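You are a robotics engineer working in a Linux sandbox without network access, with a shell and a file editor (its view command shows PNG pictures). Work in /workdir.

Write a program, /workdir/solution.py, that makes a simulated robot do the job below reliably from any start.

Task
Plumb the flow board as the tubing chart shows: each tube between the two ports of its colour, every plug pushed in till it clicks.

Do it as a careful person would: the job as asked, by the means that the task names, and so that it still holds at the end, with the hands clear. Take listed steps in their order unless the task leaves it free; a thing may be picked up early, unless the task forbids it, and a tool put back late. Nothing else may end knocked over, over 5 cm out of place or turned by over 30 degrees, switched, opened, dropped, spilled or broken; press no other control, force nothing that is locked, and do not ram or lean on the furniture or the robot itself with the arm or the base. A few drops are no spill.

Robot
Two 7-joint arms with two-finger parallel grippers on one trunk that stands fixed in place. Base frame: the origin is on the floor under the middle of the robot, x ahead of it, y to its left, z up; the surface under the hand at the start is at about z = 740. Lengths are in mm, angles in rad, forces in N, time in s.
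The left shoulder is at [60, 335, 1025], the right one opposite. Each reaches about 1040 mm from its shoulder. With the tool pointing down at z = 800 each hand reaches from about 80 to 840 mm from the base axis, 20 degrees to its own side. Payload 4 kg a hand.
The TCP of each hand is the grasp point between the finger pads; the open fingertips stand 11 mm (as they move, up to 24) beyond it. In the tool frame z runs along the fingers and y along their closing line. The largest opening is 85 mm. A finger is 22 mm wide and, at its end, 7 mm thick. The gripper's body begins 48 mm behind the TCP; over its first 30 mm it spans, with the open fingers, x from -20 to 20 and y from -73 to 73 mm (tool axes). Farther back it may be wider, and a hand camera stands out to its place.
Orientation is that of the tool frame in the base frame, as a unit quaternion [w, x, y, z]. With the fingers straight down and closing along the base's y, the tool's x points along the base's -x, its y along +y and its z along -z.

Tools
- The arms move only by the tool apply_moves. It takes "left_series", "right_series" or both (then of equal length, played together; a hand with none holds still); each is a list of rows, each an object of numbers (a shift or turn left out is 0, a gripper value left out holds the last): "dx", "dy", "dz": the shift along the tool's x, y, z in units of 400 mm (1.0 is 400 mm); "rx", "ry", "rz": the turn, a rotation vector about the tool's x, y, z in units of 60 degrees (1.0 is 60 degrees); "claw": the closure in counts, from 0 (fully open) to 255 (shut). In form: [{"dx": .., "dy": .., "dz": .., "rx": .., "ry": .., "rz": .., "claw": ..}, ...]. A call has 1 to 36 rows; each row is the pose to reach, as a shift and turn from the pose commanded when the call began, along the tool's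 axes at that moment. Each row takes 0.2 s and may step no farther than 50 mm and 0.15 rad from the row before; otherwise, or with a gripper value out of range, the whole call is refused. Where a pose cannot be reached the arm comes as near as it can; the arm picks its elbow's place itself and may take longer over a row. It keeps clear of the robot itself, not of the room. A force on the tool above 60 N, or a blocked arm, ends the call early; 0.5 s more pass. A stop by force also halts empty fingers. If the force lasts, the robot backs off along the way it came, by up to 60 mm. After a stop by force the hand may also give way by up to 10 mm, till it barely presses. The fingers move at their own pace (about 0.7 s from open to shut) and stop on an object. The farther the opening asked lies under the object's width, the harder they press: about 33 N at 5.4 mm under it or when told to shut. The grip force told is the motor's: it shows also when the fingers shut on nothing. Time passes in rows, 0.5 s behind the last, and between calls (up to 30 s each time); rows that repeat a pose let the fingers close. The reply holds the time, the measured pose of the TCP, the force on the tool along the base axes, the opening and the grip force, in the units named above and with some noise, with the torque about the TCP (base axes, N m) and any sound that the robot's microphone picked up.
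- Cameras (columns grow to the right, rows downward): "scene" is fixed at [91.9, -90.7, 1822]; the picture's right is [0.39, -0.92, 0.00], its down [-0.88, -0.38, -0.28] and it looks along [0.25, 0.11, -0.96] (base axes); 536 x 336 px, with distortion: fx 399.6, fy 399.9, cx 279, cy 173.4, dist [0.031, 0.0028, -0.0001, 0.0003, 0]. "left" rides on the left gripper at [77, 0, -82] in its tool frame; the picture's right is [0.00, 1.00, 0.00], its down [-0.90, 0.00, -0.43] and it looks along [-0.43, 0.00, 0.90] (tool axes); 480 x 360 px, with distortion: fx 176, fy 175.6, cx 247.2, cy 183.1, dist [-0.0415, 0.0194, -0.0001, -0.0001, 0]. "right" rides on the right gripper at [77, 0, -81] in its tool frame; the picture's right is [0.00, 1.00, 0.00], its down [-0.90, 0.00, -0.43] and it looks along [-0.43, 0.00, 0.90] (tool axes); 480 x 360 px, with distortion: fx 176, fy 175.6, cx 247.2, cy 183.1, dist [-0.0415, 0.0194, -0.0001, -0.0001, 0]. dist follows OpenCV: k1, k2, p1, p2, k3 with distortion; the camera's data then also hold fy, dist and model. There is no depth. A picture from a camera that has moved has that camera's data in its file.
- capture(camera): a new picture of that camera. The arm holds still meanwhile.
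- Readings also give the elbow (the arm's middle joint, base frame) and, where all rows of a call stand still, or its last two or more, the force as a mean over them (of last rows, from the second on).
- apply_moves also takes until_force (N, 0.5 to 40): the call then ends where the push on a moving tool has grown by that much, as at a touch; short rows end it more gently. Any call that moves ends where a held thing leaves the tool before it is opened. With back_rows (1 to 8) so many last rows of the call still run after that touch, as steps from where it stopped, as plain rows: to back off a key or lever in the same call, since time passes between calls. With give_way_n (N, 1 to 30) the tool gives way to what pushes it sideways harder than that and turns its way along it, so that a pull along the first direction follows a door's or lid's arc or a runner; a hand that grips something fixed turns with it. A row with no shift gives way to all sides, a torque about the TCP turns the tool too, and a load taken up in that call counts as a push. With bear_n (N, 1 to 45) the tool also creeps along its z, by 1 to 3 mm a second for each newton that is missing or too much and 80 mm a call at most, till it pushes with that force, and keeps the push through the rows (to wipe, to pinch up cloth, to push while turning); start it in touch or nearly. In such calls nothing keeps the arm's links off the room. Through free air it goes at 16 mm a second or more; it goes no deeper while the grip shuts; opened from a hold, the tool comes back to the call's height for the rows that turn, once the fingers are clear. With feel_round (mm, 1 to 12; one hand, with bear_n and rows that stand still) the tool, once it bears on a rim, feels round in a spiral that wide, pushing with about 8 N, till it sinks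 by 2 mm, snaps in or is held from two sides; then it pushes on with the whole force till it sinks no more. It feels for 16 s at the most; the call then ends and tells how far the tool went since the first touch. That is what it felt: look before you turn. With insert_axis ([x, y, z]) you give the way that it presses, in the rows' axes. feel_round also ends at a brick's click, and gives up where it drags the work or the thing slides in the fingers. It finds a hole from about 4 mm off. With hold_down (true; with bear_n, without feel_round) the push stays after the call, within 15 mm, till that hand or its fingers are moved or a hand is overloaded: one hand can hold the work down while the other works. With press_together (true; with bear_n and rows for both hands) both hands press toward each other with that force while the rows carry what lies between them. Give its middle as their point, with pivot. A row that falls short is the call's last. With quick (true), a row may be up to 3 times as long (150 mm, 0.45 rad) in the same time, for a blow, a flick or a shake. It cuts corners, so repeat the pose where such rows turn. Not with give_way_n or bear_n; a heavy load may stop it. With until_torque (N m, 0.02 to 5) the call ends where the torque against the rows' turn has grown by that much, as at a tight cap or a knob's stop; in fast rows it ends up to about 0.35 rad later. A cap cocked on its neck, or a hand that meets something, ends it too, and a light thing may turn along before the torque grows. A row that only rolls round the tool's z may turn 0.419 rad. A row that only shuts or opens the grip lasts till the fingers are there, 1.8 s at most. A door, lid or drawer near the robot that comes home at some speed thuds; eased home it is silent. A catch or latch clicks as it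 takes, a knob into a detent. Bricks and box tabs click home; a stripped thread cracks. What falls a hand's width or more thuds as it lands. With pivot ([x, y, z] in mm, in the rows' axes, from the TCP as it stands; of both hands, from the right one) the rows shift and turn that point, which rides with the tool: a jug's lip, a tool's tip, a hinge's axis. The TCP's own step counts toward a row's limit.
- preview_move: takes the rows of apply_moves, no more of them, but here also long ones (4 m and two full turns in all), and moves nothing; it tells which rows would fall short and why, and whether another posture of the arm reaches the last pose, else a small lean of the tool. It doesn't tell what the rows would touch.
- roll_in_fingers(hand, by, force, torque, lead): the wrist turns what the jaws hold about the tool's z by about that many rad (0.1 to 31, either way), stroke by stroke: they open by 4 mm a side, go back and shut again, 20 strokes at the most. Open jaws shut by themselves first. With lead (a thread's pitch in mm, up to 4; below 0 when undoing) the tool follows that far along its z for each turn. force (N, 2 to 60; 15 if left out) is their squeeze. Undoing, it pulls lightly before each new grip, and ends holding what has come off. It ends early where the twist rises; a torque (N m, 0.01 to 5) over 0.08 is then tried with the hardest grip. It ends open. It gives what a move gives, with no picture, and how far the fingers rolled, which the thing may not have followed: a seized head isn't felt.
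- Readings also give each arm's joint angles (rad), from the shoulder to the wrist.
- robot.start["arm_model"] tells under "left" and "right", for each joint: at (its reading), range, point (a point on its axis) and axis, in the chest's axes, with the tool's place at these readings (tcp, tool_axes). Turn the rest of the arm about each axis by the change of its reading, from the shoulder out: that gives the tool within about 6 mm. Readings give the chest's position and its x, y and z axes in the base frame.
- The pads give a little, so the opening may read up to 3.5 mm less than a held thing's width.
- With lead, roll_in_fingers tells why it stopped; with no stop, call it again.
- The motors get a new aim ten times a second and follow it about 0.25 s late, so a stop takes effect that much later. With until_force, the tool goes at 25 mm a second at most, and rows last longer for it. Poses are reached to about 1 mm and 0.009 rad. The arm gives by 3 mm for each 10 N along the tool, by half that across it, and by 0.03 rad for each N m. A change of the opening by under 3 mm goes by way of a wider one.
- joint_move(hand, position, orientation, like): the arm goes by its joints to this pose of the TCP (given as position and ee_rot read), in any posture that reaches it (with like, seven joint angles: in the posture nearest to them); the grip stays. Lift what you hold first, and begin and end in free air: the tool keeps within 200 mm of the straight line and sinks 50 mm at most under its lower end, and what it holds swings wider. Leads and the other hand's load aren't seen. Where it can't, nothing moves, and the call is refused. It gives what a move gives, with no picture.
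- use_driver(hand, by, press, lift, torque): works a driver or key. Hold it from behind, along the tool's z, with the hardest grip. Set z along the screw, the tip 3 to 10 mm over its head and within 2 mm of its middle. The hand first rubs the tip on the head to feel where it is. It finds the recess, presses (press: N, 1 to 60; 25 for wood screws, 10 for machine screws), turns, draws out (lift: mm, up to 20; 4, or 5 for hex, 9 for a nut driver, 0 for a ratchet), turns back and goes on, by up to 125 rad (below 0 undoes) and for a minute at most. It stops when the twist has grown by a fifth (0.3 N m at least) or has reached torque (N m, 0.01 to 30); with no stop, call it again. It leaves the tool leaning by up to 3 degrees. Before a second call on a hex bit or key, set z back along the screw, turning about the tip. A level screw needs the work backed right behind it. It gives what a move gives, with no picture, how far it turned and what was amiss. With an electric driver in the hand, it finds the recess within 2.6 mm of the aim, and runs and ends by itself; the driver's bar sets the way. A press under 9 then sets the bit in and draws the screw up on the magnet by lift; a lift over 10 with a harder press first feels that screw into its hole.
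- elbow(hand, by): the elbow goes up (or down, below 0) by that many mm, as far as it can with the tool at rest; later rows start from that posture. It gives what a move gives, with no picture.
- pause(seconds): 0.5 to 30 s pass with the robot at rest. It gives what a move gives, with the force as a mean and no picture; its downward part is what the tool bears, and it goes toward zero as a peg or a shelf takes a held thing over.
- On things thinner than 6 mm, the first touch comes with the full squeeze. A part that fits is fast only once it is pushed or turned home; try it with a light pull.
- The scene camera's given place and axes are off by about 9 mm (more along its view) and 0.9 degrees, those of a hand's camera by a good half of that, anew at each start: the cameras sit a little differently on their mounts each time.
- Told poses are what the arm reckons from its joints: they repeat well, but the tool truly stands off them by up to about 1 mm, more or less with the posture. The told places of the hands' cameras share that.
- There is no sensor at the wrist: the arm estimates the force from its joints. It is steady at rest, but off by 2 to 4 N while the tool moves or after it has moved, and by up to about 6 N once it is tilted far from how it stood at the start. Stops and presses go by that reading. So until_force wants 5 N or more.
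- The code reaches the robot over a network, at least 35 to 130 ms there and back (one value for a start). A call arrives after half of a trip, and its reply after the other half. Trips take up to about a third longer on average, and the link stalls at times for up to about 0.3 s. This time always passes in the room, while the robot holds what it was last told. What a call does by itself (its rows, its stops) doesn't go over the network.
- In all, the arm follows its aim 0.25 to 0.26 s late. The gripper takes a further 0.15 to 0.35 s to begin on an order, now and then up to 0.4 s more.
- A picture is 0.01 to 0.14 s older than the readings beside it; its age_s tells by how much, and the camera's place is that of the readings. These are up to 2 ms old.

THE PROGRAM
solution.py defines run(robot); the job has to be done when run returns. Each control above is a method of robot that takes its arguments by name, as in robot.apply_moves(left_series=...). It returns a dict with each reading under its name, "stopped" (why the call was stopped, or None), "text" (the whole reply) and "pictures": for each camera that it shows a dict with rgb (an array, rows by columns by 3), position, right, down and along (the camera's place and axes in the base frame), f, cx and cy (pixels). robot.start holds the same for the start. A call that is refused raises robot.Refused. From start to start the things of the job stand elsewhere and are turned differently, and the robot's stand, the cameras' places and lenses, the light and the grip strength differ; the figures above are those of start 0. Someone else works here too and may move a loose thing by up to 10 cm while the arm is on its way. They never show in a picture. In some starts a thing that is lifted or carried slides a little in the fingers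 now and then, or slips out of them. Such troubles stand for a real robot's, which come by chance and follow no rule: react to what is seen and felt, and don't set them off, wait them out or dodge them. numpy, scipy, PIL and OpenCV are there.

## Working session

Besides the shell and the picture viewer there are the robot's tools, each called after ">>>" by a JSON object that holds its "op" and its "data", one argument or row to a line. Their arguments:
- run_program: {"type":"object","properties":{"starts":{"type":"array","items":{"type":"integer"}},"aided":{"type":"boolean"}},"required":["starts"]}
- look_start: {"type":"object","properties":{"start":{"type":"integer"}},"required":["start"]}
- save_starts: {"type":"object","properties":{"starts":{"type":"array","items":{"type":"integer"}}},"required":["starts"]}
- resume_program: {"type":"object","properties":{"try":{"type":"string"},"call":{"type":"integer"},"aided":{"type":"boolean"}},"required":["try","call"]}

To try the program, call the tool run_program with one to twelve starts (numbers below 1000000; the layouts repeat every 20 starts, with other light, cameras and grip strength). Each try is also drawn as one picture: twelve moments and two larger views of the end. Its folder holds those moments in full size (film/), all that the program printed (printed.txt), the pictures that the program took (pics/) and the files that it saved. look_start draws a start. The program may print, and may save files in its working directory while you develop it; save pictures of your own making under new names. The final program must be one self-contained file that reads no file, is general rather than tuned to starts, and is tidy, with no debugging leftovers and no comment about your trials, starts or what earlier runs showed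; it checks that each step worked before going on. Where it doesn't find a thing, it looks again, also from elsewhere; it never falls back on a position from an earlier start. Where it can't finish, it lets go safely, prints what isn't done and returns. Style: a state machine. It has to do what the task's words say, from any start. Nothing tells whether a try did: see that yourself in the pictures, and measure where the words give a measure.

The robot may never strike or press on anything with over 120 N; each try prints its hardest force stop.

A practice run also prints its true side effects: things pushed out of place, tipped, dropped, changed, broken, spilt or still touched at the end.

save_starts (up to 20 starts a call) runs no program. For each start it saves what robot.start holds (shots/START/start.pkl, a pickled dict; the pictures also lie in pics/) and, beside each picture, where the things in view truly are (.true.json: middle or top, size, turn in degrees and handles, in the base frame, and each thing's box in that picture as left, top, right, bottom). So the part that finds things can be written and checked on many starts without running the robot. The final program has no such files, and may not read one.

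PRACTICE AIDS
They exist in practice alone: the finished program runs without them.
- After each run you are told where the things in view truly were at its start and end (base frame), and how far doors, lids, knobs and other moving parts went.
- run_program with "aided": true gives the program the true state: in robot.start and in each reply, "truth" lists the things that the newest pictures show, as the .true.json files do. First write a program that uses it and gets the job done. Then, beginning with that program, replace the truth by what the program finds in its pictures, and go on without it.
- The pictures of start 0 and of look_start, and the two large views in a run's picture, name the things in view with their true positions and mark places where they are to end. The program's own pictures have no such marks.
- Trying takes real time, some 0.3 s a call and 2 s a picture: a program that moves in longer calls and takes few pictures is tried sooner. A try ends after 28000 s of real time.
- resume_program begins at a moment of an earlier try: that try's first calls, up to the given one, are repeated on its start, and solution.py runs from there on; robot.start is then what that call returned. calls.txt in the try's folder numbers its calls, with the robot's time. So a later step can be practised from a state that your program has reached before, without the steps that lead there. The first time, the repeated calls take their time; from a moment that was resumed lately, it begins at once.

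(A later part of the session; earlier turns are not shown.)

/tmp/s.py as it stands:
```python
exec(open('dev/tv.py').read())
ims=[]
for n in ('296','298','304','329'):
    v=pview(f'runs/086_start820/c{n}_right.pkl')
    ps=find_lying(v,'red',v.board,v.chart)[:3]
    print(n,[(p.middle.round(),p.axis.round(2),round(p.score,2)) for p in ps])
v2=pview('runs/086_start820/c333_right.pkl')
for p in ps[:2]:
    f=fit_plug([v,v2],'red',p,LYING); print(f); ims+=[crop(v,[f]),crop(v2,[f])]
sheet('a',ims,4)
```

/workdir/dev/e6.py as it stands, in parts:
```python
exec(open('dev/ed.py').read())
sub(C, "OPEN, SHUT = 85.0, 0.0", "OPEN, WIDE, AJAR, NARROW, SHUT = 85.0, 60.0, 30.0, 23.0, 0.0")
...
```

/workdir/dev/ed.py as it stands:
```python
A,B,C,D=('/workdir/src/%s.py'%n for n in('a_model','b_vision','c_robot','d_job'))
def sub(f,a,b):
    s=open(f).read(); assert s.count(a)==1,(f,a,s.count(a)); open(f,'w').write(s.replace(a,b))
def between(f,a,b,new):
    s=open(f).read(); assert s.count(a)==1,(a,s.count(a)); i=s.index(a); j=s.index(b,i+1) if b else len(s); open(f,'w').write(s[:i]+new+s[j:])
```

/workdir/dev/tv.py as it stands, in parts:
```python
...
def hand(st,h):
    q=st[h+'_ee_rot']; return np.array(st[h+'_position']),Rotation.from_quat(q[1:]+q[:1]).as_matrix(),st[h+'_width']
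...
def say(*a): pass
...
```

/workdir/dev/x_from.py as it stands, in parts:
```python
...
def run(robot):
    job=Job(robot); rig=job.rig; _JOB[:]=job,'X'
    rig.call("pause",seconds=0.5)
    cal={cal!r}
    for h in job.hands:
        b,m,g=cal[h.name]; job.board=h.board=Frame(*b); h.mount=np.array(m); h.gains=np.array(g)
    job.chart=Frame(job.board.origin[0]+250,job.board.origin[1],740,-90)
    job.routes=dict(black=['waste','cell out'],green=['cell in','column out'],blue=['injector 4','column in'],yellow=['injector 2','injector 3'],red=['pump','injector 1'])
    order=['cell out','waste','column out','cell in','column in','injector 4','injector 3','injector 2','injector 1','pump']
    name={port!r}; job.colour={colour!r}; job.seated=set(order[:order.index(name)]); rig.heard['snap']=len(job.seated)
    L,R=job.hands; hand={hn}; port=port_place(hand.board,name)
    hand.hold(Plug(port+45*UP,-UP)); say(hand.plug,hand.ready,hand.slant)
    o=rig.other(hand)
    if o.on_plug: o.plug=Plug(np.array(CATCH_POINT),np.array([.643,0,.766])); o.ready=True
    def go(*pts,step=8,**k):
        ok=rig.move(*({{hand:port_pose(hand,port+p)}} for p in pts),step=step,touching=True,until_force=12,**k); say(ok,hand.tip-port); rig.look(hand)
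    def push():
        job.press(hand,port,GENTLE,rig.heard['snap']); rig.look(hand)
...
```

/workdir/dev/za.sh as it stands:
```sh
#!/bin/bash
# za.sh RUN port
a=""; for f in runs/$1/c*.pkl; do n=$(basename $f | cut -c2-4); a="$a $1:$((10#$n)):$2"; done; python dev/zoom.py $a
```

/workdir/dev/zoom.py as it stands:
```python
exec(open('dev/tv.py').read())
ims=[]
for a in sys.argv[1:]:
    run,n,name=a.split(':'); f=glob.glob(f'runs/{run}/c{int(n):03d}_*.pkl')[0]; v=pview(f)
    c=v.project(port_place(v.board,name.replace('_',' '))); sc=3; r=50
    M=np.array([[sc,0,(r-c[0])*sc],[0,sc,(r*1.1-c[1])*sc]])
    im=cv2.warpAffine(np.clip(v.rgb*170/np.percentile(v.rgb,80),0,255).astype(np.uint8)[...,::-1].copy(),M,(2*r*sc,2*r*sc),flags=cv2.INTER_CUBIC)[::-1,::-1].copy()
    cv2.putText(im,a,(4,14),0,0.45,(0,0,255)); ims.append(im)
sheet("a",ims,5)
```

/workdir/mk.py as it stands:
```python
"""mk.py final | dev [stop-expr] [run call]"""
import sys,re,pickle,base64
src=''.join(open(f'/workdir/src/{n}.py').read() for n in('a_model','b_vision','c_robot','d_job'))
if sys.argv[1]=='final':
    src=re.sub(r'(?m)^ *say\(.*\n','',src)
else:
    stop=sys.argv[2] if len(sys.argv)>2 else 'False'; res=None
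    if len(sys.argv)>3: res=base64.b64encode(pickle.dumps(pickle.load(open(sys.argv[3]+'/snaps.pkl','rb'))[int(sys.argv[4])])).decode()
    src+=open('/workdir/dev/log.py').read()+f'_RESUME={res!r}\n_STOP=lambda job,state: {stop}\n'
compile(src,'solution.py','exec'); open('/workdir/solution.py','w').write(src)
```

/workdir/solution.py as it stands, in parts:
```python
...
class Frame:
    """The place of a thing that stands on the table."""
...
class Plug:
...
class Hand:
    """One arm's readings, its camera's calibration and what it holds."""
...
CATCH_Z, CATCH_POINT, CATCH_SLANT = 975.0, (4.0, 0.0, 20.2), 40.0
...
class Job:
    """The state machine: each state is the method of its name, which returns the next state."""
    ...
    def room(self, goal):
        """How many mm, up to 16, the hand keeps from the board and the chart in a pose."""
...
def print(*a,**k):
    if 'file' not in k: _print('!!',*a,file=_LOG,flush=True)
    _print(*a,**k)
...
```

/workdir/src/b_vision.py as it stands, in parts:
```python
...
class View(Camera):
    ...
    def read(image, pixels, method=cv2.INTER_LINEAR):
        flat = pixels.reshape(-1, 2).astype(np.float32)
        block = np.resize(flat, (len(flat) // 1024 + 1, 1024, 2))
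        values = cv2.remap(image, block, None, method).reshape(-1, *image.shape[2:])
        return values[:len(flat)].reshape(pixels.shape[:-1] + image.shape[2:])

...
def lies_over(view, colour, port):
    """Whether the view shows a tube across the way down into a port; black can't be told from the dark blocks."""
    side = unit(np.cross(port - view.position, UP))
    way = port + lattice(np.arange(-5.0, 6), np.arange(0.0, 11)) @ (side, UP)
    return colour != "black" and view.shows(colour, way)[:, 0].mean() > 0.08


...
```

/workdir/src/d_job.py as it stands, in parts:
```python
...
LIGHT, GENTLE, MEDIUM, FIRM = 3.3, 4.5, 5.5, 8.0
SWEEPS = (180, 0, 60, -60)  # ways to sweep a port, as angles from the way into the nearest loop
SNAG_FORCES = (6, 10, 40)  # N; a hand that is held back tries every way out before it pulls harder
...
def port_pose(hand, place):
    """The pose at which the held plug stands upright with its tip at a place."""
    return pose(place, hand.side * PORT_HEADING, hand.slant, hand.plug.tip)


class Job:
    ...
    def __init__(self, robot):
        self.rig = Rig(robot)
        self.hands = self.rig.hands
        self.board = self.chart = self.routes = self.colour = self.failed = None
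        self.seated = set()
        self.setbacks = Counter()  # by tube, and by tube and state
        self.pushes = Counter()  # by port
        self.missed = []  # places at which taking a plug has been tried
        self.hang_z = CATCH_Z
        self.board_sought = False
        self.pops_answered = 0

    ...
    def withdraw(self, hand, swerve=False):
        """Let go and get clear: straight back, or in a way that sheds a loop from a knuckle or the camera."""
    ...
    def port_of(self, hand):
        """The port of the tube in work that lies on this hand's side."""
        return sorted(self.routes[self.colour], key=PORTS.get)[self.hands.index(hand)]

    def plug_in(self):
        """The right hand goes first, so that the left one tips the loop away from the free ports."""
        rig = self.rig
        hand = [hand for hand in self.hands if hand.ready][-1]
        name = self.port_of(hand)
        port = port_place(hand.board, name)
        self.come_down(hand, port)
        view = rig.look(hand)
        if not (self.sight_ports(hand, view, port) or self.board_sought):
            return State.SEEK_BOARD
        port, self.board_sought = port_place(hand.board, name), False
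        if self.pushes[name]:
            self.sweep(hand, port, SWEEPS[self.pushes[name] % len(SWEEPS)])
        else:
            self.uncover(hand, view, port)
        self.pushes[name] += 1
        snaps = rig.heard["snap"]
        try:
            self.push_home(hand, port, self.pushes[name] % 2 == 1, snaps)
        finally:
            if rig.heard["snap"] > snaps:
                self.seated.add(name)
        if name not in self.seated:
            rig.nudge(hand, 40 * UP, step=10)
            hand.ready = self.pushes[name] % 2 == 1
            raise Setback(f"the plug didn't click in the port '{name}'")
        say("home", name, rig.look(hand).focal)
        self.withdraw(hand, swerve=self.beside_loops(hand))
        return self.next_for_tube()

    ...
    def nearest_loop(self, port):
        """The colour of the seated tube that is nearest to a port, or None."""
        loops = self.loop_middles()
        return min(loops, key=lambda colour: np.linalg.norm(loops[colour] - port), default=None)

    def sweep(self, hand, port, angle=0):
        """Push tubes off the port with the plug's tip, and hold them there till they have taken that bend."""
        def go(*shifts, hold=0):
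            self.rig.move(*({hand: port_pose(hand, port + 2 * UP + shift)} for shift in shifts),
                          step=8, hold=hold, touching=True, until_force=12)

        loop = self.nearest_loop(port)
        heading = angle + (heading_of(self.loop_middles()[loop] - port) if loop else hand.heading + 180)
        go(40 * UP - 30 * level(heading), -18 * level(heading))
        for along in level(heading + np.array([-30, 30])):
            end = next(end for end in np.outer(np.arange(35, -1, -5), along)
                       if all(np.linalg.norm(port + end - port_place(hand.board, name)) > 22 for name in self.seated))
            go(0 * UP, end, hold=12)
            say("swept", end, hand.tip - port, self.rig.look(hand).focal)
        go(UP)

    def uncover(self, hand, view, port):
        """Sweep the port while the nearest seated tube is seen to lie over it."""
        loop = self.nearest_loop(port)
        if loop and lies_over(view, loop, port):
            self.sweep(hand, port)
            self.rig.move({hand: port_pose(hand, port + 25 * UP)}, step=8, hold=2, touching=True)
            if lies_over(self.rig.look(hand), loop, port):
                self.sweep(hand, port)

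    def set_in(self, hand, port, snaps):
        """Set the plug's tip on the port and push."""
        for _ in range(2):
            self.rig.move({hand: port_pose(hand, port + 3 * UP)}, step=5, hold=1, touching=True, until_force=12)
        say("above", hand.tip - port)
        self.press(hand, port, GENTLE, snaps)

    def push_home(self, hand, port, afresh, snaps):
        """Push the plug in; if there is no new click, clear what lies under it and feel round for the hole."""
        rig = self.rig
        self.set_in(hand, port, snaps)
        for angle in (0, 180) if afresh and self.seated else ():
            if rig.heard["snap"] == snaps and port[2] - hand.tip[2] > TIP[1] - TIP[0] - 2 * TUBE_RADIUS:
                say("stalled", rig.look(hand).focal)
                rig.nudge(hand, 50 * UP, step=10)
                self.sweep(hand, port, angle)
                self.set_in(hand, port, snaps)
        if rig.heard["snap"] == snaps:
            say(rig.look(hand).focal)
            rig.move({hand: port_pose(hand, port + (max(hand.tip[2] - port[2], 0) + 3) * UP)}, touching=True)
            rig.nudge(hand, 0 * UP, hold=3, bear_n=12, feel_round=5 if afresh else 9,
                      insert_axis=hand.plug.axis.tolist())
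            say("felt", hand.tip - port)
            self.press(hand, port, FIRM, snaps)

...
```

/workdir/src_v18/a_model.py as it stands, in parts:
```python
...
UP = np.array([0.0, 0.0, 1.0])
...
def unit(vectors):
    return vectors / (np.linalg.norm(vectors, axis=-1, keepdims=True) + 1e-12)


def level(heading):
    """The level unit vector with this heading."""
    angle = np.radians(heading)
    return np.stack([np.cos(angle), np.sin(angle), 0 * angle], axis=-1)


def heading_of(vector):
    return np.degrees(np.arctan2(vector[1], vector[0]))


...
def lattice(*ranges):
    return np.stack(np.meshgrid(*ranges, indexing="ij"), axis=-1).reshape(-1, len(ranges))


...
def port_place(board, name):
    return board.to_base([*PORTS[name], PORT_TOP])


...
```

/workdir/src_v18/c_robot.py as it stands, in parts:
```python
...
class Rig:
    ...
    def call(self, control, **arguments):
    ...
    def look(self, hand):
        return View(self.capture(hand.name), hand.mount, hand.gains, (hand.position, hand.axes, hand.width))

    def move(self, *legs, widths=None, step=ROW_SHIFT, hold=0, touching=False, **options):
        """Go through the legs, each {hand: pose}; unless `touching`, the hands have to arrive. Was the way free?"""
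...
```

```bash
cd /workdir && dev/za.sh 092_start900 injector_2; cp v/a.png v/b.png; grep -E '#|heard' runs/092_start900/log.txt | cut -c1-170 | tail -42; python dev/x_from.py 087_start820 321 R "injector 1" red /tmp/b1.txt
```

```text
   # Plug(middle=array([ 4.13,  0.  , 19.87]), axis=array([ 0.64, -0.  ,  0.77]), score=0.0) True 39.64316266816293
   # swept [-18.09 -29.96  -0.  ] [-18.33 -30.29   1.94] 176.0
   # swept [ 16.9  -30.65  -0.  ] [ 16.18 -30.16   2.29] 176.0
   # swept [-18.09 -29.96  -0.  ] [-17.83 -29.24   1.27] 176.0
   # swept [ 16.9  -30.65  -0.  ] [ 17.22 -31.02   2.  ] 176.0
   # above [1.07 0.76 2.97]
   # press [ 0.27  0.26 -0.23] 0.2999999999999545
   # press [-0.67 -0.04 -2.8 ] 1.1999999999999318
   # press [-0.8  -0.16 -5.12] 2.3999999999999773
   # press [-0.83 -0.18 -6.49] 4.5
   # press [-0.97 -0.04 -8.18] 6.2999999999999545
   # press [-1.04 -0.13 -8.63] 9.299999999999955
   # pushed [-1.04 -0.13 -8.63] 0
   # stalled 176.0
   # swept [-18.09 -29.96  -0.  ] [-17.75 -29.77   2.12] 176.0
   # swept [ 16.9  -30.65  -0.  ] [ 16.73 -31.14   2.3 ] 176.0
   # above [0.09 0.1  2.89]
   # press [-0.27 -0.54 -0.3 ] 0.2999999999999545
   # press [-1.13  0.02 -2.59] 1.5
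   # press [-0.88 -0.2  -4.9 ] 2.7000000000000455
   # press [-0.83  0.02 -6.69] 4.399999999999977
   # press [-0.7  -0.05 -8.25] 6.2999999999999545
   # press [-0.93 -0.09 -8.79] 9.200000000000045
   # pushed [-0.93 -0.09 -8.79] 0
   # stalled 176.0
   # swept [18.09 29.96  0.  ] [17.83 30.52  2.28] 176.0
   # swept [-16.9   30.65   0.  ] [-16.99  30.68   1.58] 176.0
   # above [-0.23 -0.99  3.44]
   # press [-0.2  -0.46 -0.88] -0.7999999999999545
   # press [-0.73 -0.32 -3.44] 0.10000000000002274
   # press [-0.97  0.02 -5.26] 1.7999999999999545
   # press [-0.78 -0.18 -6.63] 3.8999999999999773
   # press [-0.89  0.09 -8.72] 5.2999999999999545
   # press [-0.91  0.11 -8.89] 8.600000000000023
   # pushed [-0.91  0.11 -8.89] 0
   # 176.0
   # felt [-0.66 -0.03 -8.41]
   # press [-0.67 -0.04 -8.48] 3.3999999999999773
   # press [-0.75 -0.09 -8.63] 6.7000000000000455
   # press [-0.58 -0.23 -8.99] 9.800000000000068
   # pushed [-0.58 -0.23 -8.99] 0
left [330.62  41.89 740.23] -90.34627716653057 0.030127111111518445 6
right [329.96  39.98 740.43] -90.41378578559942 0.03377270052094872 5
```

View /workdir/v/b.png

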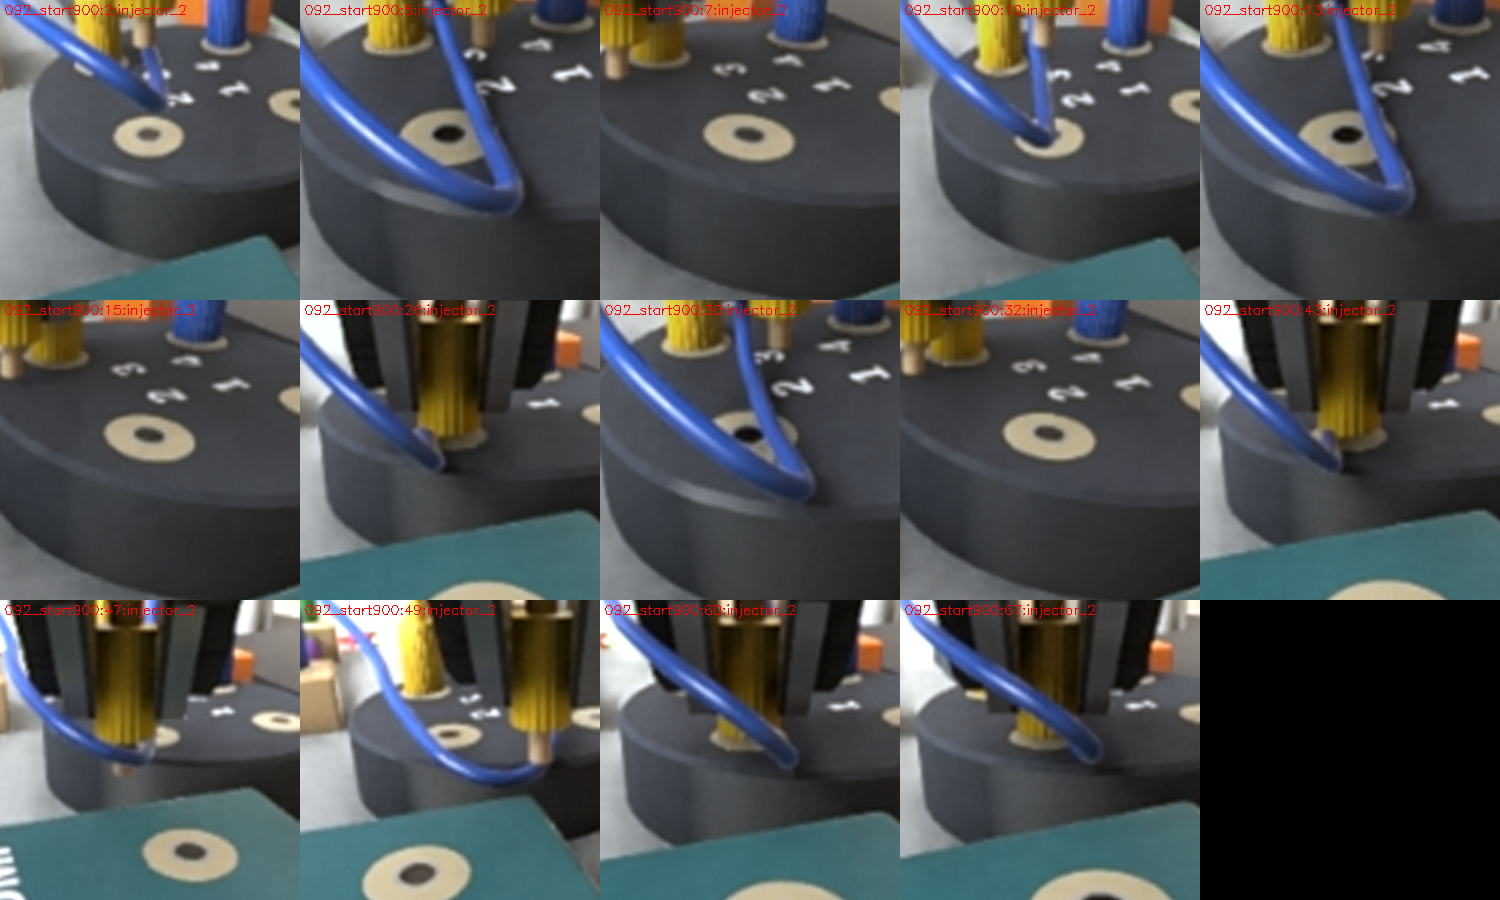

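```bash
cd /workdir && cat > /tmp/b2.txt <<'E'
for h,far,wait in ((-10,30,0),(-10,30,20),(-10,55,0),(-10,55,20)):
    d=level(h)
    go(42*UP,42*UP-30*d,2*UP-18*d,2*UP+far*d)
    if wait: rig.call("pause",seconds=wait)
    go(3*UP,hold=1)
    go(25*UP,hold=3)
job.set_in(hand,port,rig.heard['snap']); rig.look(hand)
E
python dev/x_from.py 087_start900 321 L "injector 2" yellow /tmp/b2.txt
```

```text
(no output)
```

>>> {"op": "resume_program", "data": {
  "try": "087_start900",
  "call": 273
}}

```text
start 900: the program ran to its end; ended at 631 s after 38 calls; force stops 0; side effects: flow yellow tube a is still touched; flow blue tube is still touched; picture: runs/093_start900/film.png
truly, at the start (base frame, mm): red tube middle [447.0, -254.0, 743.0]; red tube plug middle [358.0, -200.0, 747.0], turned 69.0 degrees; red tube plug middle [364.0, -245.0, 747.0], turned 137.0 degrees; yellow tube middle [515.0, -215.0, 743.0]; yellow tube plug middle [484.0, -60.0, 747.0], turned 8.0 degrees; yellow tube plug middle [546.0, -370.0, 747.0], turned -172.0 degrees; blue tube middle [442.0, -314.0, 743.0]; blue tube plug middle [344.0, -321.0, 747.0], turned 111.0 degrees; blue tube plug middle [369.0, -378.0, 747.0], turned 109.0 degrees; green tube middle [370.0, 415.0, 743.0]; green tube plug middle [282.0, 458.0, 747.0], turned 82.0 degrees; green tube plug middle [275.0, 392.0, 747.0], turned 82.0 degrees; black tube middle [392.0, 268.0, 743.0]; black tube plug middle [318.0, 332.0, 747.0], turned 66.0 degrees; black tube plug middle [294.0, 271.0, 747.0], turned 67.0 degrees; tubing chart middle [682.0, 28.0, 873.0], turned -102.0 degrees
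truly, at the end (base frame, mm): red tube middle [436.0, -284.0, 743.0]; red tube plug middle [372.0, -212.0, 747.0], turned -117.0 degrees; red tube plug middle [353.0, -247.0, 747.0], turned -137.0 degrees; yellow tube middle [326.0, 115.0, 873.0]; yellow tube plug middle [344.0, 117.0, 796.0], turned 73.0 degrees; yellow tube plug middle [344.0, 71.0, 795.0], turned -69.0 degrees; blue tube middle [358.0, 90.0, 813.0]; blue tube plug middle [298.0, 72.0, 796.0], turned 96.0 degrees; blue tube plug middle [390.0, 20.0, 796.0], turned -68.0 degrees; green tube middle [344.0, -106.0, 873.0]; green tube plug middle [315.0, -44.0, 795.0], turned 70.0 degrees; green tube plug middle [390.0, -105.0, 795.0], turned -93.0 degrees; black tube middle [279.0, -67.0, 877.0]; black tube plug middle [262.0, 1.0, 795.0], turned 71.0 degrees; black tube plug middle [315.0, -89.0, 795.0], turned -96.0 degrees; flow board middle [330.0, 41.0, 762.0], turned -90.0 degrees
```

```bash
cd /workdir && dev/za.sh 093_start900 injector_2; grep -E '#|heard' runs/093_start900/log.txt | cut -c1-170 | tail -12
```

```text
   # True [-0.05 -0.51 24.82]
   # True [54.   -9.21  1.79]
   # True [-0.13 -0.32  3.18]
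   # True [ 0.31  0.08 24.74]
   # above [0.33 0.03 3.3 ]
   # press [-0.82 -0.19 -0.41] -0.20000000000004547
   # press [-0.58 -0.15 -3.1 ] 0.599999999999909
   # press [-0.86 -0.22 -4.95] 2.199999999999932
   # press [-0.95 -0.   -7.75] 2.8999999999999773
36 t629.6 r168 moves | L [347.2, 126.6, 813.4] h70 r0 l40 F[-2, 3, 14] w13.5 g44 q[0.1, 0.7, 0.1, 2.2, -1.0, 0.9, -0.3]  ['heard: snap']
   # press [-0.85 -0.22 -9.96] 4.199999999999932
   # pushed [-0.85 -0.22 -9.96] 1
```

View /workdir/v/a.png

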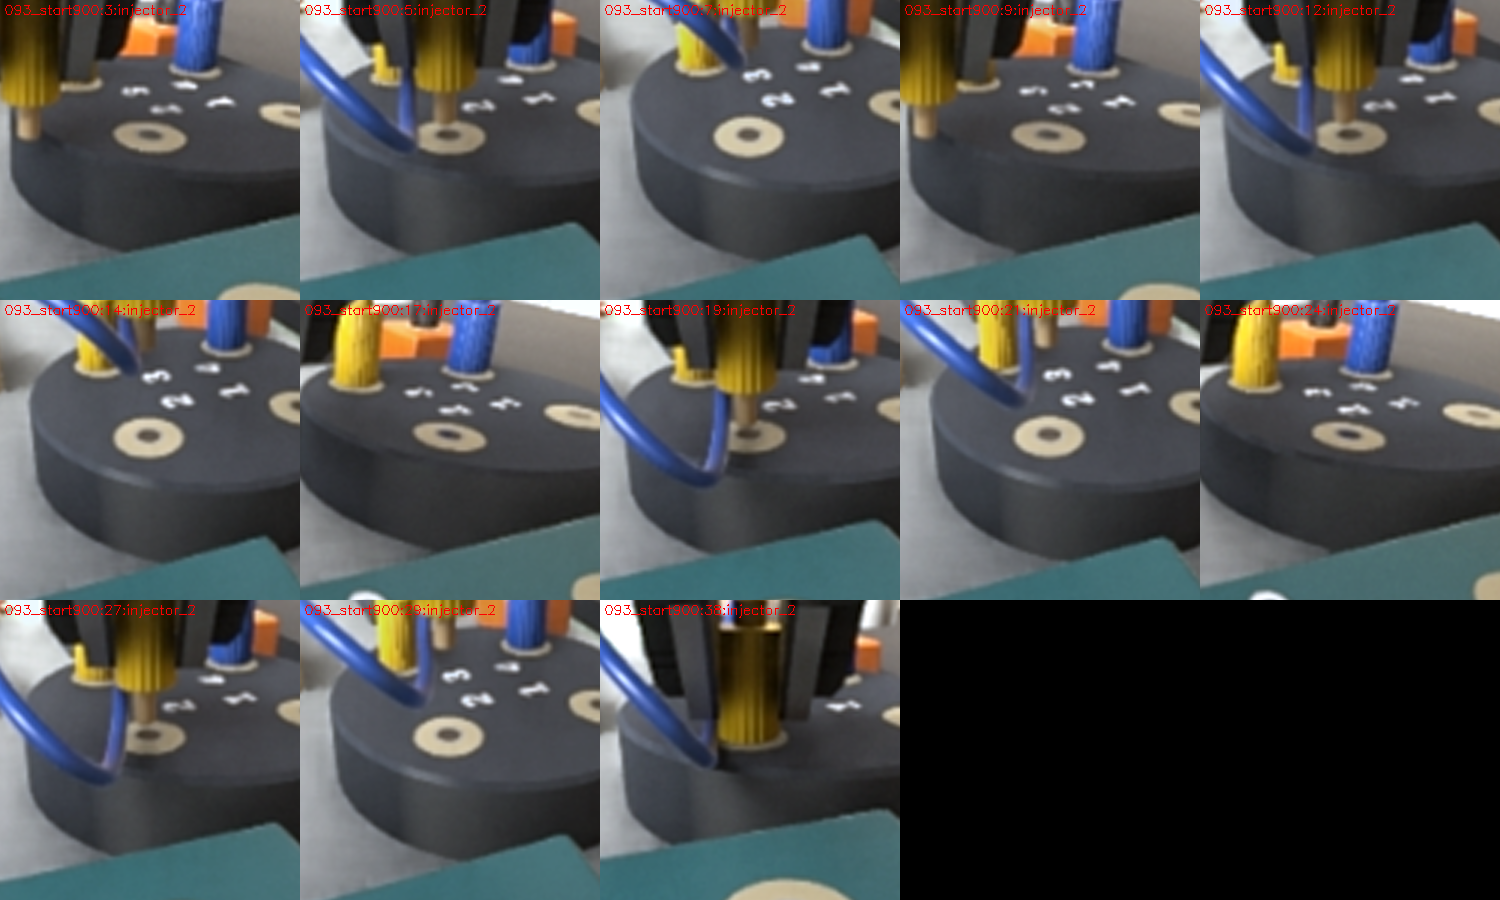

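```bash
cd /workdir && python - <<'E'
exec(open('dev/ed.py').read())
between(D,'    def sweep(self','    def set_in(','''    def way_into(self, loop, port):
        """The heading from a port into a seated tube's loop, square to the leg that comes from the nearer plug."""
        near, far = sorted((port_place(self.board, name) - port for name in self.routes[loop]), key=np.linalg.norm)
        return heading_of(far - (far @ unit(near)) * unit(near))

    def sweep(self, hand, port):
        """Brush aside any tube that lies over the port with the plug's tip, in another direction each time."""
        loop, name = self.nearest_loop(port), self.port_of(hand)
        heading = (self.way_into(loop, port) if loop else hand.heading) + SWEEPS[self.sweeps[name] % len(SWEEPS)]
        self.sweeps[name] += 1
        along, plugs = level(heading), [port_place(hand.board, other) - port for other in self.seated]
        ends = (far * level(heading + aside) for far, aside in lattice(np.arange(0, 41, 5), (0, 30, -30)))
        end = max((end for end in ends if all(np.linalg.norm(end - plug) > 22 for plug in plugs)), key=along.dot)
        way = (40 * UP - 30 * along, -18 * along, 0 * UP, end, UP)
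        say("sweep", heading, end)
        self.rig.move(*({hand: port_pose(hand, port + 2 * UP + shift)} for shift in way),
                      step=8, touching=True, until_force=12)
        say("swept", hand.tip - port, self.rig.look(hand).focal)

''')
sub(D,'''        if self.pushes[name]:
            self.sweep(hand, port, SWEEPS[self.pushes[name] % len(SWEEPS)])
        else:
            self.uncover(hand, view, port)
''','''        loop = self.nearest_loop(port)
        if self.pushes[name] or loop and lies_over(view, loop, port):
            self.sweep(hand, port)
''')
sub(D,'for angle in (0, 180) if afresh and self.seated else ():','for _ in range(2 if afresh else 0):')
sub(D,'self.sweep(hand, port, angle)','self.sweep(hand, port)')
sub(D,'SWEEPS = (180, 0, 60, -60)','SWEEPS = (0, 180, 40, -140, -40, 140)')
sub(D,'self.pushes = Counter()  # by port','self.pushes, self.sweeps = Counter(), Counter()  # by port')
E
cat > /tmp/b1.txt <<'E'
if lies_over(rig.look(hand),job.nearest_loop(port),port): job.sweep(hand,port)
job.push_home(hand,port,True,rig.heard['snap']); rig.look(hand)
job.withdraw(hand)
E
python dev/x_from.py 087_start900 321 L "injector 2" yellow /tmp/b1.txt
```

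```text
(no output)
```

>>> {"op": "resume_program", "data": {
  "try": "087_start900",
  "call": 273
}}

```text
start 900: the program ran to its end; ended at 561 s after 18 calls; force stops 0; side effects: none; picture: runs/094_start900/film.png
truly, at the start (base frame, mm): red tube middle [447.0, -254.0, 743.0]; red tube plug middle [358.0, -200.0, 747.0], turned 69.0 degrees; red tube plug middle [364.0, -245.0, 747.0], turned 137.0 degrees; yellow tube middle [515.0, -215.0, 743.0]; yellow tube plug middle [484.0, -60.0, 747.0], turned 8.0 degrees; yellow tube plug middle [546.0, -370.0, 747.0], turned -172.0 degrees; blue tube middle [442.0, -314.0, 743.0]; blue tube plug middle [344.0, -321.0, 747.0], turned 111.0 degrees; blue tube plug middle [369.0, -378.0, 747.0], turned 109.0 degrees; green tube middle [370.0, 415.0, 743.0]; green tube plug middle [282.0, 458.0, 747.0], turned 82.0 degrees; green tube plug middle [275.0, 392.0, 747.0], turned 82.0 degrees; black tube middle [392.0, 268.0, 743.0]; black tube plug middle [318.0, 332.0, 747.0], turned 66.0 degrees; black tube plug middle [294.0, 271.0, 747.0], turned 67.0 degrees; tubing chart middle [682.0, 28.0, 873.0], turned -102.0 degrees
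truly, at the end (base frame, mm): red tube middle [436.0, -284.0, 743.0]; red tube plug middle [372.0, -212.0, 747.0], turned -117.0 degrees; red tube plug middle [353.0, -247.0, 747.0], turned -137.0 degrees; yellow tube middle [325.0, 116.0, 872.0]; yellow tube plug middle [344.0, 118.0, 795.0], turned 73.0 degrees; yellow tube plug middle [344.0, 71.0, 795.0], turned -69.0 degrees; blue tube middle [358.0, 93.0, 826.0]; blue tube plug middle [298.0, 72.0, 796.0], turned 96.0 degrees; blue tube plug middle [391.0, 20.0, 796.0], turned -68.0 degrees; green tube middle [344.0, -107.0, 872.0]; green tube plug middle [315.0, -44.0, 795.0], turned 70.0 degrees; green tube plug middle [390.0, -105.0, 795.0], turned -93.0 degrees; black tube middle [279.0, -67.0, 877.0]; black tube plug middle [262.0, 1.0, 795.0], turned 71.0 degrees; black tube plug middle [315.0, -89.0, 795.0], turned -96.0 degrees; flow board middle [330.0, 41.0, 762.0], turned -90.0 degrees
```

```bash
cd /workdir && dev/za.sh 094_start900 injector_2; cp v/a.png v/b.png; grep -E '#' runs/094_start900/log.txt | cut -c1-170 | tail -32; python dev/x_from.py 087_start908 321 L "injector 2" yellow /tmp/b1.txt
```

```text
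   # Plug(middle=array([ 3.98, -0.  , 19.73]), axis=array([ 0.64, -0.  ,  0.77]), score=0.0) True 39.64316266816293
   # sweep -46.81368669601688 [ 27.37 -29.17  -0.  ]
   # swept [-0.73  0.53  3.19] 176.0
   # above [ 0.52 -0.07  2.87]
   # press [-1.06 -0.09 -0.91] -0.2999999999999545
   # press [-0.62 -0.05 -3.4 ] 0.7000000000000455
   # press [-0.92 -0.24 -5.39] 2.2000000000000455
   # press [-0.63 -0.06 -7.27] 3.800000000000068
   # press [-0.98 -0.   -8.55] 6.0
   # press [ -0.86  -0.29 -10.61] 7.400000000000091
   # pushed [ -0.86  -0.29 -10.61] 1
```

>>> {"op": "resume_program", "data": {
  "try": "087_start908",
  "call": 280
}}

```text
start 908: the program ran to its end; ended at 532 s after 17 calls; force stops 0; side effects: none; picture: runs/095_start908/film.png
truly, at the start (base frame, mm): red tube middle [422.0, -266.0, 743.0]; red tube plug middle [336.0, -219.0, 747.0], turned 79.0 degrees; red tube plug middle [327.0, -284.0, 747.0], turned 78.0 degrees; yellow tube middle [490.0, -226.0, 744.0]; yellow tube plug middle [459.0, -71.0, 747.0], turned 9.0 degrees; yellow tube plug middle [522.0, -381.0, 747.0], turned -86.0 degrees; blue tube middle [502.0, -326.0, 743.0]; blue tube plug middle [413.0, -340.0, 747.0], turned 119.0 degrees; blue tube plug middle [423.0, -388.0, 747.0], turned 109.0 degrees; green tube middle [384.0, 368.0, 743.0]; green tube plug middle [314.0, 437.0, 747.0], turned 63.0 degrees; green tube plug middle [287.0, 377.0, 747.0], turned 63.0 degrees; black tube middle [343.0, 268.0, 743.0]; black tube plug middle [248.0, 291.0, 747.0], turned 94.0 degrees; black tube plug middle [255.0, 226.0, 747.0], turned 94.0 degrees; tubing chart middle [651.0, -28.0, 873.0], turned -80.0 degrees
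truly, at the end (base frame, mm): red tube middle [422.0, -266.0, 743.0]; red tube plug middle [336.0, -219.0, 747.0], turned 79.0 degrees; red tube plug middle [327.0, -284.0, 747.0], turned 78.0 degrees; yellow tube middle [330.0, 27.0, 863.0]; yellow tube plug middle [346.0, 83.0, 796.0], turned 55.0 degrees; yellow tube plug middle [346.0, 38.0, 795.0], turned -60.0 degrees; blue tube middle [367.0, 44.0, 805.0]; blue tube plug middle [300.0, 38.0, 795.0], turned 83.0 degrees; blue tube plug middle [392.0, -14.0, 795.0], turned -16.0 degrees; green tube middle [340.0, -144.0, 869.0]; green tube plug middle [316.0, -78.0, 795.0], turned 71.0 degrees; green tube plug middle [390.0, -139.0, 795.0], turned -139.0 degrees; black tube middle [286.0, -98.0, 878.0]; black tube plug middle [264.0, -32.0, 795.0], turned 70.0 degrees; black tube plug middle [315.0, -123.0, 795.0], turned -87.0 degrees; flow board middle [332.0, 7.0, 762.0], turned -91.0 degrees
```

```bash
cd /workdir && dev/za.sh 095_start908 injector_2; grep -E '#' runs/095_start908/log.txt | cut -c1-170 | tail -32; python -c "
import cv2,numpy as np
cv2.imwrite('v/a.png',np.vstack([cv2.imread('v/b.png'),cv2.imread('v/a.png')]))"; python dev/x_from.py 087_start820 321 R "injector 1" red /tmp/b1.txt
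```

```text
   # Plug(middle=array([ 4.  ,  0.  , 20.79]), axis=array([0.62, 0.  , 0.78]), score=0.0) True 38.66958652968019
   # sweep -47.29612583198707 [ 27.13 -29.39  -0.  ]
   # swept [ 0.37 -0.04  3.1 ] 176.0
   # above [-0.73  0.66  3.1 ]
   # press [-0.33  0.66  0.5 ] 0.8999999999999773
   # press [-0.84 -0.46 -2.47] 1.3999999999999773
   # press [-0.88 -0.44 -5.18] 2.199999999999932
   # press [-0.9  -0.34 -6.66] 4.199999999999932
   # press [ -0.92  -0.39 -10.27] 4.099999999999909
   # pushed [ -0.92  -0.39 -10.27] 1
```

View /workdir/v/a.png

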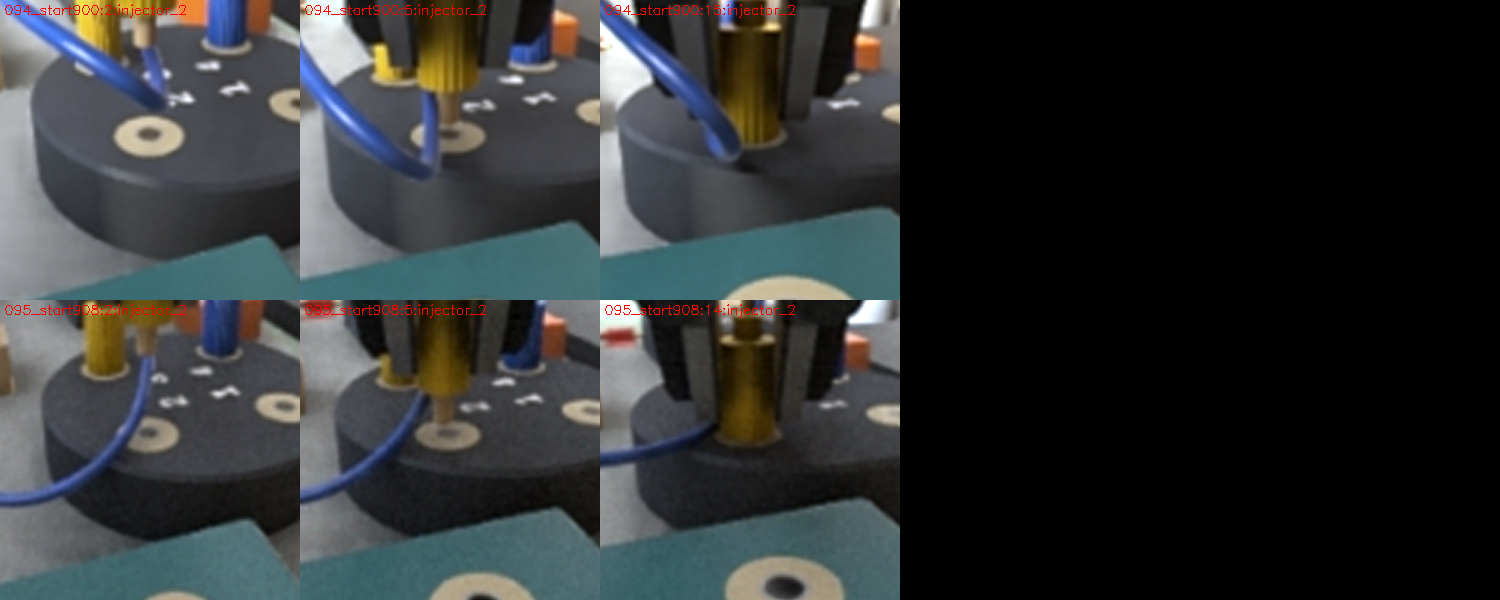

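>>> {"op": "resume_program", "data": {
  "try": "087_start820",
  "call": 311
}}

```text
start 820: the program ran to its end; ended at 688 s after 52 calls; force stops 0; side effects: flow red tube b is still touched; picture: runs/096_start820/film.png
truly, at the start (base frame, mm): red tube middle [447.0, -254.0, 743.0]; red tube plug middle [359.0, -200.0, 747.0], turned 69.0 degrees; red tube plug middle [364.0, -244.0, 747.0], turned 137.0 degrees; yellow tube middle [515.0, -214.0, 743.0]; yellow tube plug middle [484.0, -60.0, 747.0], turned 8.0 degrees; yellow tube plug middle [546.0, -369.0, 747.0], turned -172.0 degrees; blue tube middle [442.0, -314.0, 743.0]; blue tube plug middle [345.0, -321.0, 747.0], turned 111.0 degrees; blue tube plug middle [369.0, -378.0, 747.0], turned 109.0 degrees; green tube middle [369.0, 415.0, 743.0]; green tube plug middle [282.0, 458.0, 747.0], turned 82.0 degrees; green tube plug middle [274.0, 392.0, 747.0], turned 82.0 degrees; black tube middle [392.0, 268.0, 743.0]; black tube plug middle [318.0, 332.0, 747.0], turned 67.0 degrees; black tube plug middle [294.0, 271.0, 747.0], turned 67.0 degrees; tubing chart middle [682.0, 28.0, 873.0], turned -102.0 degrees
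truly, at the end (base frame, mm): red tube middle [259.0, 228.0, 833.0]; red tube plug middle [294.0, 122.0, 792.0], turned -78.0 degrees; red tube plug middle [297.0, 282.0, 880.0], turned 61.0 degrees; yellow tube middle [311.0, 78.0, 817.0]; yellow tube plug middle [344.0, 118.0, 796.0], turned 83.0 degrees; yellow tube plug middle [344.0, 71.0, 795.0], turned -71.0 degrees; blue tube middle [362.0, 80.0, 808.0]; blue tube plug middle [297.0, 71.0, 797.0], turned 135.0 degrees; blue tube plug middle [390.0, 21.0, 795.0], turned -70.0 degrees; green tube middle [318.0, -114.0, 852.0]; green tube plug middle [390.0, -105.0, 795.0], turned -58.0 degrees; green tube plug middle [315.0, -44.0, 795.0], turned 71.0 degrees; black tube middle [261.0, -79.0, 862.0]; black tube plug middle [262.0, 1.0, 795.0], turned 71.0 degrees; black tube plug middle [315.0, -89.0, 795.0], turned -95.0 degrees; flow board middle [330.0, 41.0, 762.0], turned -90.0 degrees
```

```bash
cd /workdir && dev/za.sh 096_start820 injector_1; grep -E '#' runs/096_start820/log.txt | cut -c1-170 | tail -42; head -3 runs/085_start844/calls.txt; head -3 runs/085_start844/log.txt | cut -c1-200
```

```text
   # Plug(middle=array([-1.07, -0.  , 24.5 ]), axis=array([0.67, 0.  , 0.74]), score=0.0) True 42.068945928196875
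   # above [-0.6   0.06  3.2 ]
   # press [-0.05  1.33 -0.68] -0.39999999999997726
   # press [-0.11  0.96 -2.86] 0.8999999999999773
   # press [-0.35  2.03 -3.25] 3.8999999999999773
   # press [-0.68  3.24 -4.39] 6.199999999999932
   # press [-1.23  4.29 -6.08] 8.0
   # press [-1.71  5.14 -7.94] 9.600000000000023
   # pushed [-1.71  5.14 -7.94] 0
   # stalled 176.0
   # sweep -90.4137857855969 [ 19.75 -34.78  -0.  ]
   # swept [-1.3   0.36  2.3 ] 176.0
   # above [0.1  0.49 2.41]
   # press [-0.1   0.29 -0.59] 0.5
   # press [-0.31  0.04 -3.39] 1.2000000000000455
   # press [-0.3  -0.11 -6.49] 1.6000000000000227
   # press [-0.1   0.46 -8.4 ] 3.2000000000000455
   # press [-0.07  1.14 -9.13] 5.900000000000091
   # press [ -1.     2.65 -11.88] 6.600000000000023
   # press [ -1.04   3.06 -12.91] 9.0
   # pushed [ -1.04   3.06 -12.91] 0
   # stalled 176.0
   # sweep 89.5862142144031 [ 0.29 40.    0.  ]
   # swept [-0.    0.56  2.4 ] 176.0
   # above [-0.8  -0.44  2.4 ]
   # press [-0.8  -0.31 -1.19] -0.09999999999990905
   # press [-0.7  -0.24 -4.3 ] 0.3000000000000682
   # press [-0.6  -0.01 -7.29] 0.8000000000000682
   # press [ -0.84  -0.01 -11.33] 0.3000000000000682
   # press [ -0.8    0.26 -12.9 ] 2.2000000000000455
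   # press [ -0.82   0.37 -12.95] 5.600000000000023
   # press [ -0.78   0.35 -12.92] 9.100000000000023
   # pushed [ -0.78   0.35 -12.92] 0
   # 176.0
   # felt [ -0.95  -2.85 -12.68]
   # press [ -1.05  -2.75 -12.68] 3.5
   # press [ -1.01  -2.67 -12.76] 6.899999999999977
   # press [ -1.04  -2.56 -12.71] 10.399999999999977
   # pushed [ -1.04  -2.56 -12.71] 0
1 0.1 s capture
2 0.3 s capture
3 0.5 s capture
1 t591.5 r5 pause {'seconds': 0.5} 
2 t595.5 r13 moves | R [362.2, 20.8, 866.3] h-70 r0 l42 F[-2, 1, 0] w13.6 g23 q[0.6, 0.6, 0.3, 2.0, -1.2, 1.0, -0.7] {'until_force': 12} 
   # True [  9.8  -28.57  43.26]
```

View /workdir/v/a.png

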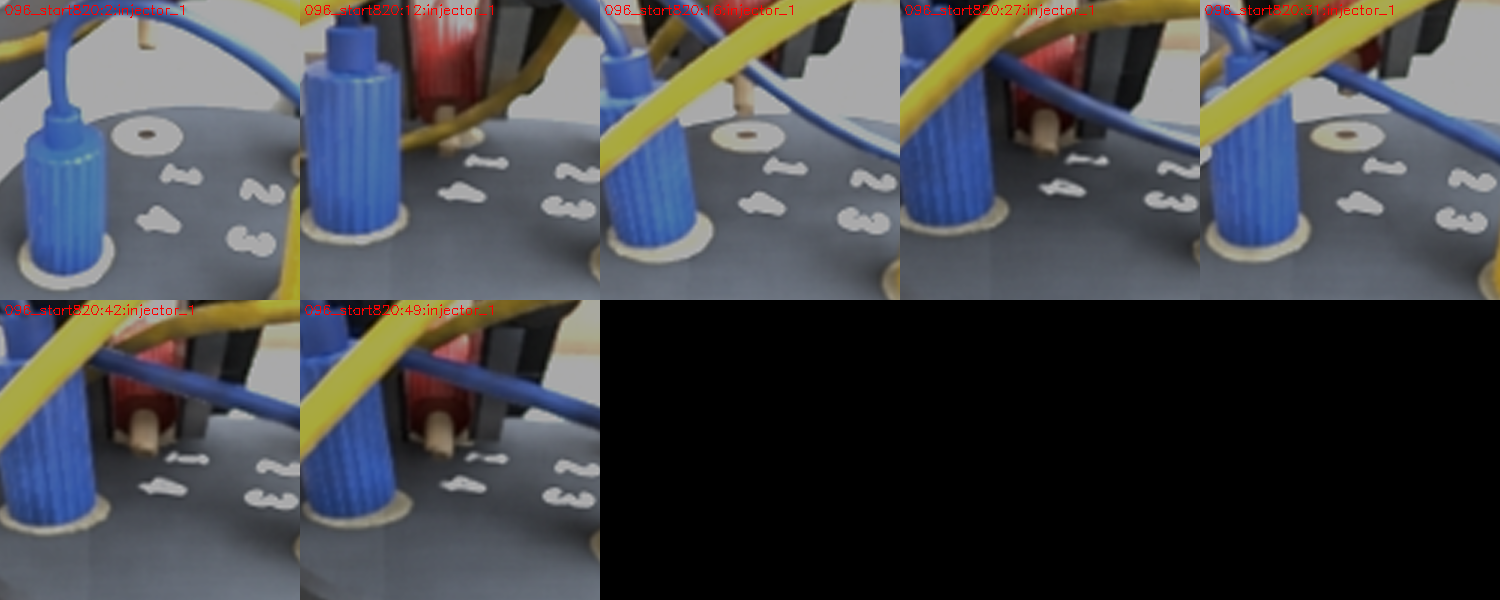

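```bash
cd /workdir && grep -n "heard\|stop" runs/096_start820/log.txt | cut -c1-260; python - <<'E'
exec(open('dev/ed.py').read())
between(D,'    def sweep(self','    def set_in(','''    def sweep(self, hand, port):
        """Brush aside any tube that lies over the port with the plug's tip, in another direction each time."""
        def low(shift):
            return port_pose(hand, port + 2 * UP + shift)

        def stroke(heading, length):
            """As much of this shift as keeps the hand clear of the seated plugs."""
            shifts = np.outer(np.arange(5, length + 1, 5), level(heading))
            return [0 * UP, *itertools.takewhile(lambda shift: self.room(low(shift)) >= 6, shifts)][-1]

        loop, name = self.nearest_loop(port), self.port_of(hand)
        heading = (self.way_into(loop, port) if loop else hand.heading) + SWEEPS[self.sweeps[name] % len(SWEEPS)]
        self.sweeps[name] += 1
        start = stroke(heading + 180, 20)
        end = max((stroke(heading + aside, 40) for aside in (0, 30, -30)), key=level(heading).dot)
        say("sweep", heading, start, end)
        self.rig.move(*({hand: low(shift)} for shift in (1.5 * start + 40 * UP, start, 0 * UP, end, UP)),
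                      step=8, touching=True, until_force=12)
        say("swept", hand.tip - port, self.rig.look(hand).focal)

''')
E
python mk.py final; cat > /tmp/t.py <<'E'
from solution import *
j=Job.__new__(Job); j.board=Frame(400,0,740,-90); j.chart=Frame(650,0,740,-90)
order=['cell out','waste','column out','cell in','column in','injector 4','injector 3','injector 2','injector 1','pump']
for k,name in enumerate(order):
    j.seated=set(order[:k]); h=Hand('x',1 if k%2 else -1); h.plug=Plug(np.array(CATCH_POINT),np.array([.643,0,.766])); port=port_place(j.board,name)
    print('%-11s'%name,[(a,[0,*itertools.takewhile(lambda d:j.room(port_pose(h,port+2*UP+d*level(a)))>=6,range(5,41,5))][-1]) for a in range(-165,181,15) if k>4])
E
PYTHONPATH=. python /tmp/t.py
```

```text
Traceback (most recent call last):
  File "/tmp/t.py", line 1, in <module>
    from solution import *
  File "/workdir/solution.py", line 16, in <module>
    import cv2
ModuleNotFoundError: No module named 'cv2'
```

```bash
cd /workdir && cp /tmp/t.py t_room.py && python t_room.py | tail -5 | tr -d ' '; rm t_room.py; sed -n 18,30p runs/096_start820/log.txt | cut -c1-200
```

```text
injector4[(-165,40),(-150,40),(-135,40),(-120,40),(-105,40),(-90,40),(-75,40),(-60,40),(-45,40),(-30,40),(-15,40),(0,40),(15,40),(30,40),(45,40),(60,40),(75,40),(90,40),(105,40),(120,40),(135,40),(150,40),(165,40),(180,40)]
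injector3[(-165,10),(-150,10),(-135,40),(-120,40),(-105,40),(-90,40),(-75,40),(-60,35),(-45,40),(-30,40),(-15,40),(0,40),(15,40),(30,40),(45,40),(60,40),(75,40),(90,40),(105,40),(120,40),(135,25),(150,15),(165,10),(180,10)]
injector2[(-165,40),(-150,40),(-135,20),(-120,15),(-105,15),(-90,15),(-75,25),(-60,25),(-45,40),(-30,40),(-15,40),(0,40),(15,40),(30,40),(45,40),(60,40),(75,40),(90,40),(105,40),(120,40),(135,40),(150,40),(165,40),(180,40)]
injector1[(-165,40),(-150,40),(-135,35),(-120,25),(-105,25),(-90,15),(-75,15),(-60,15),(-45,15),(-30,15),(-15,10),(0,10),(15,10),(30,10),(45,10),(60,40),(75,40),(90,40),(105,40),(120,40),(135,40),(150,40),(165,40),(180,40)]
pump[(-165,40),(-150,40),(-135,40),(-120,40),(-105,40),(-90,40),(-75,40),(-60,40),(-45,40),(-30,40),(-15,40),(0,40),(15,40),(30,40),(45,40),(60,40),(75,40),(90,40),(105,40),(120,40),(135,40),(150,40),(165,40),(180,40)]
   # press [-1.71  5.14 -7.94] 9.600000000000023
   # pushed [-1.71  5.14 -7.94] 0
11 t614.9 r534 moves | R [302.8, 102.2, 814.6] h-70 r0 l42 F[-2, 0, 0] w13.6 g25 q[0.3, 0.8, -0.5, 2.0, -1.2, 0.4, -0.7]  
12 t614.9 r536 capture c012_right
   # stalled 176.0
13 t616.8 r540 moves | R [303.5, 101.8, 862.9] h-70 r0 l42 F[-1, -2, -2] w13.6 g25 q[0.3, 0.7, -0.4, 2.0, -1.1, 0.5, -0.9]  
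   # sweep -90.4137857855969 [ 19.75 -34.78  -0.  ]
14 t623.4 r555 moves | R [314.8, 82.7, 826.2] h-70 r-0 l42 F[2, -1, -3] w13.6 g25 q[0.3, 0.8, -0.4, 2.0, -1.1, 0.5, -0.8] {'until_force': 12} 
15 t624.9 r559 moves | R [302.1, 101.4, 825.2] h-70 r0 l42 F[1, -2, -4] w13.6 g25 q[0.3, 0.8, -0.5, 2.0, -1.2, 0.4, -0.8] {'until_force': 12} 
16 t624.9 r560 capture c016_right
   # swept [-1.3   0.36  2.3 ] 176.0
17 t626.0 r562 moves | R [303.3, 101.4, 826.4] h-70 r0 l42 F[0, -2, -4] w13.6 g25 q[0.3, 0.8, -0.5, 2.0, -1.2, 0.4, -0.8] {'until_force': 12} 
18 t627.1 r564 moves | R [303.5, 101.5, 825.3] h-70 r0 l42 F[0, -1, -3] w13.6 g24 q[0.3, 0.8, -0.5, 2.0, -1.2, 0.4, -0.8] {'until_force': 12} 
```

```bash
cd /workdir && sed -i 's/^    hand.hold(Plug(port+45\*UP,-UP)); say(hand.plug,hand.ready,hand.slant)/    hand.hold(Plug(port+45*UP,-UP)); say(hand.plug,hand.ready,hand.slant)/' dev/x_from.py; python dev/x_from.py 086_start852 321 R "injector 1" red /tmp/b1.txt
```

```text
left [479.4   36.79 740.39] -87.2791240157928 0.024079695982976546 6
right [477.11  35.61 740.3 ] -87.16283206857679 0.03156537926133751 6
```

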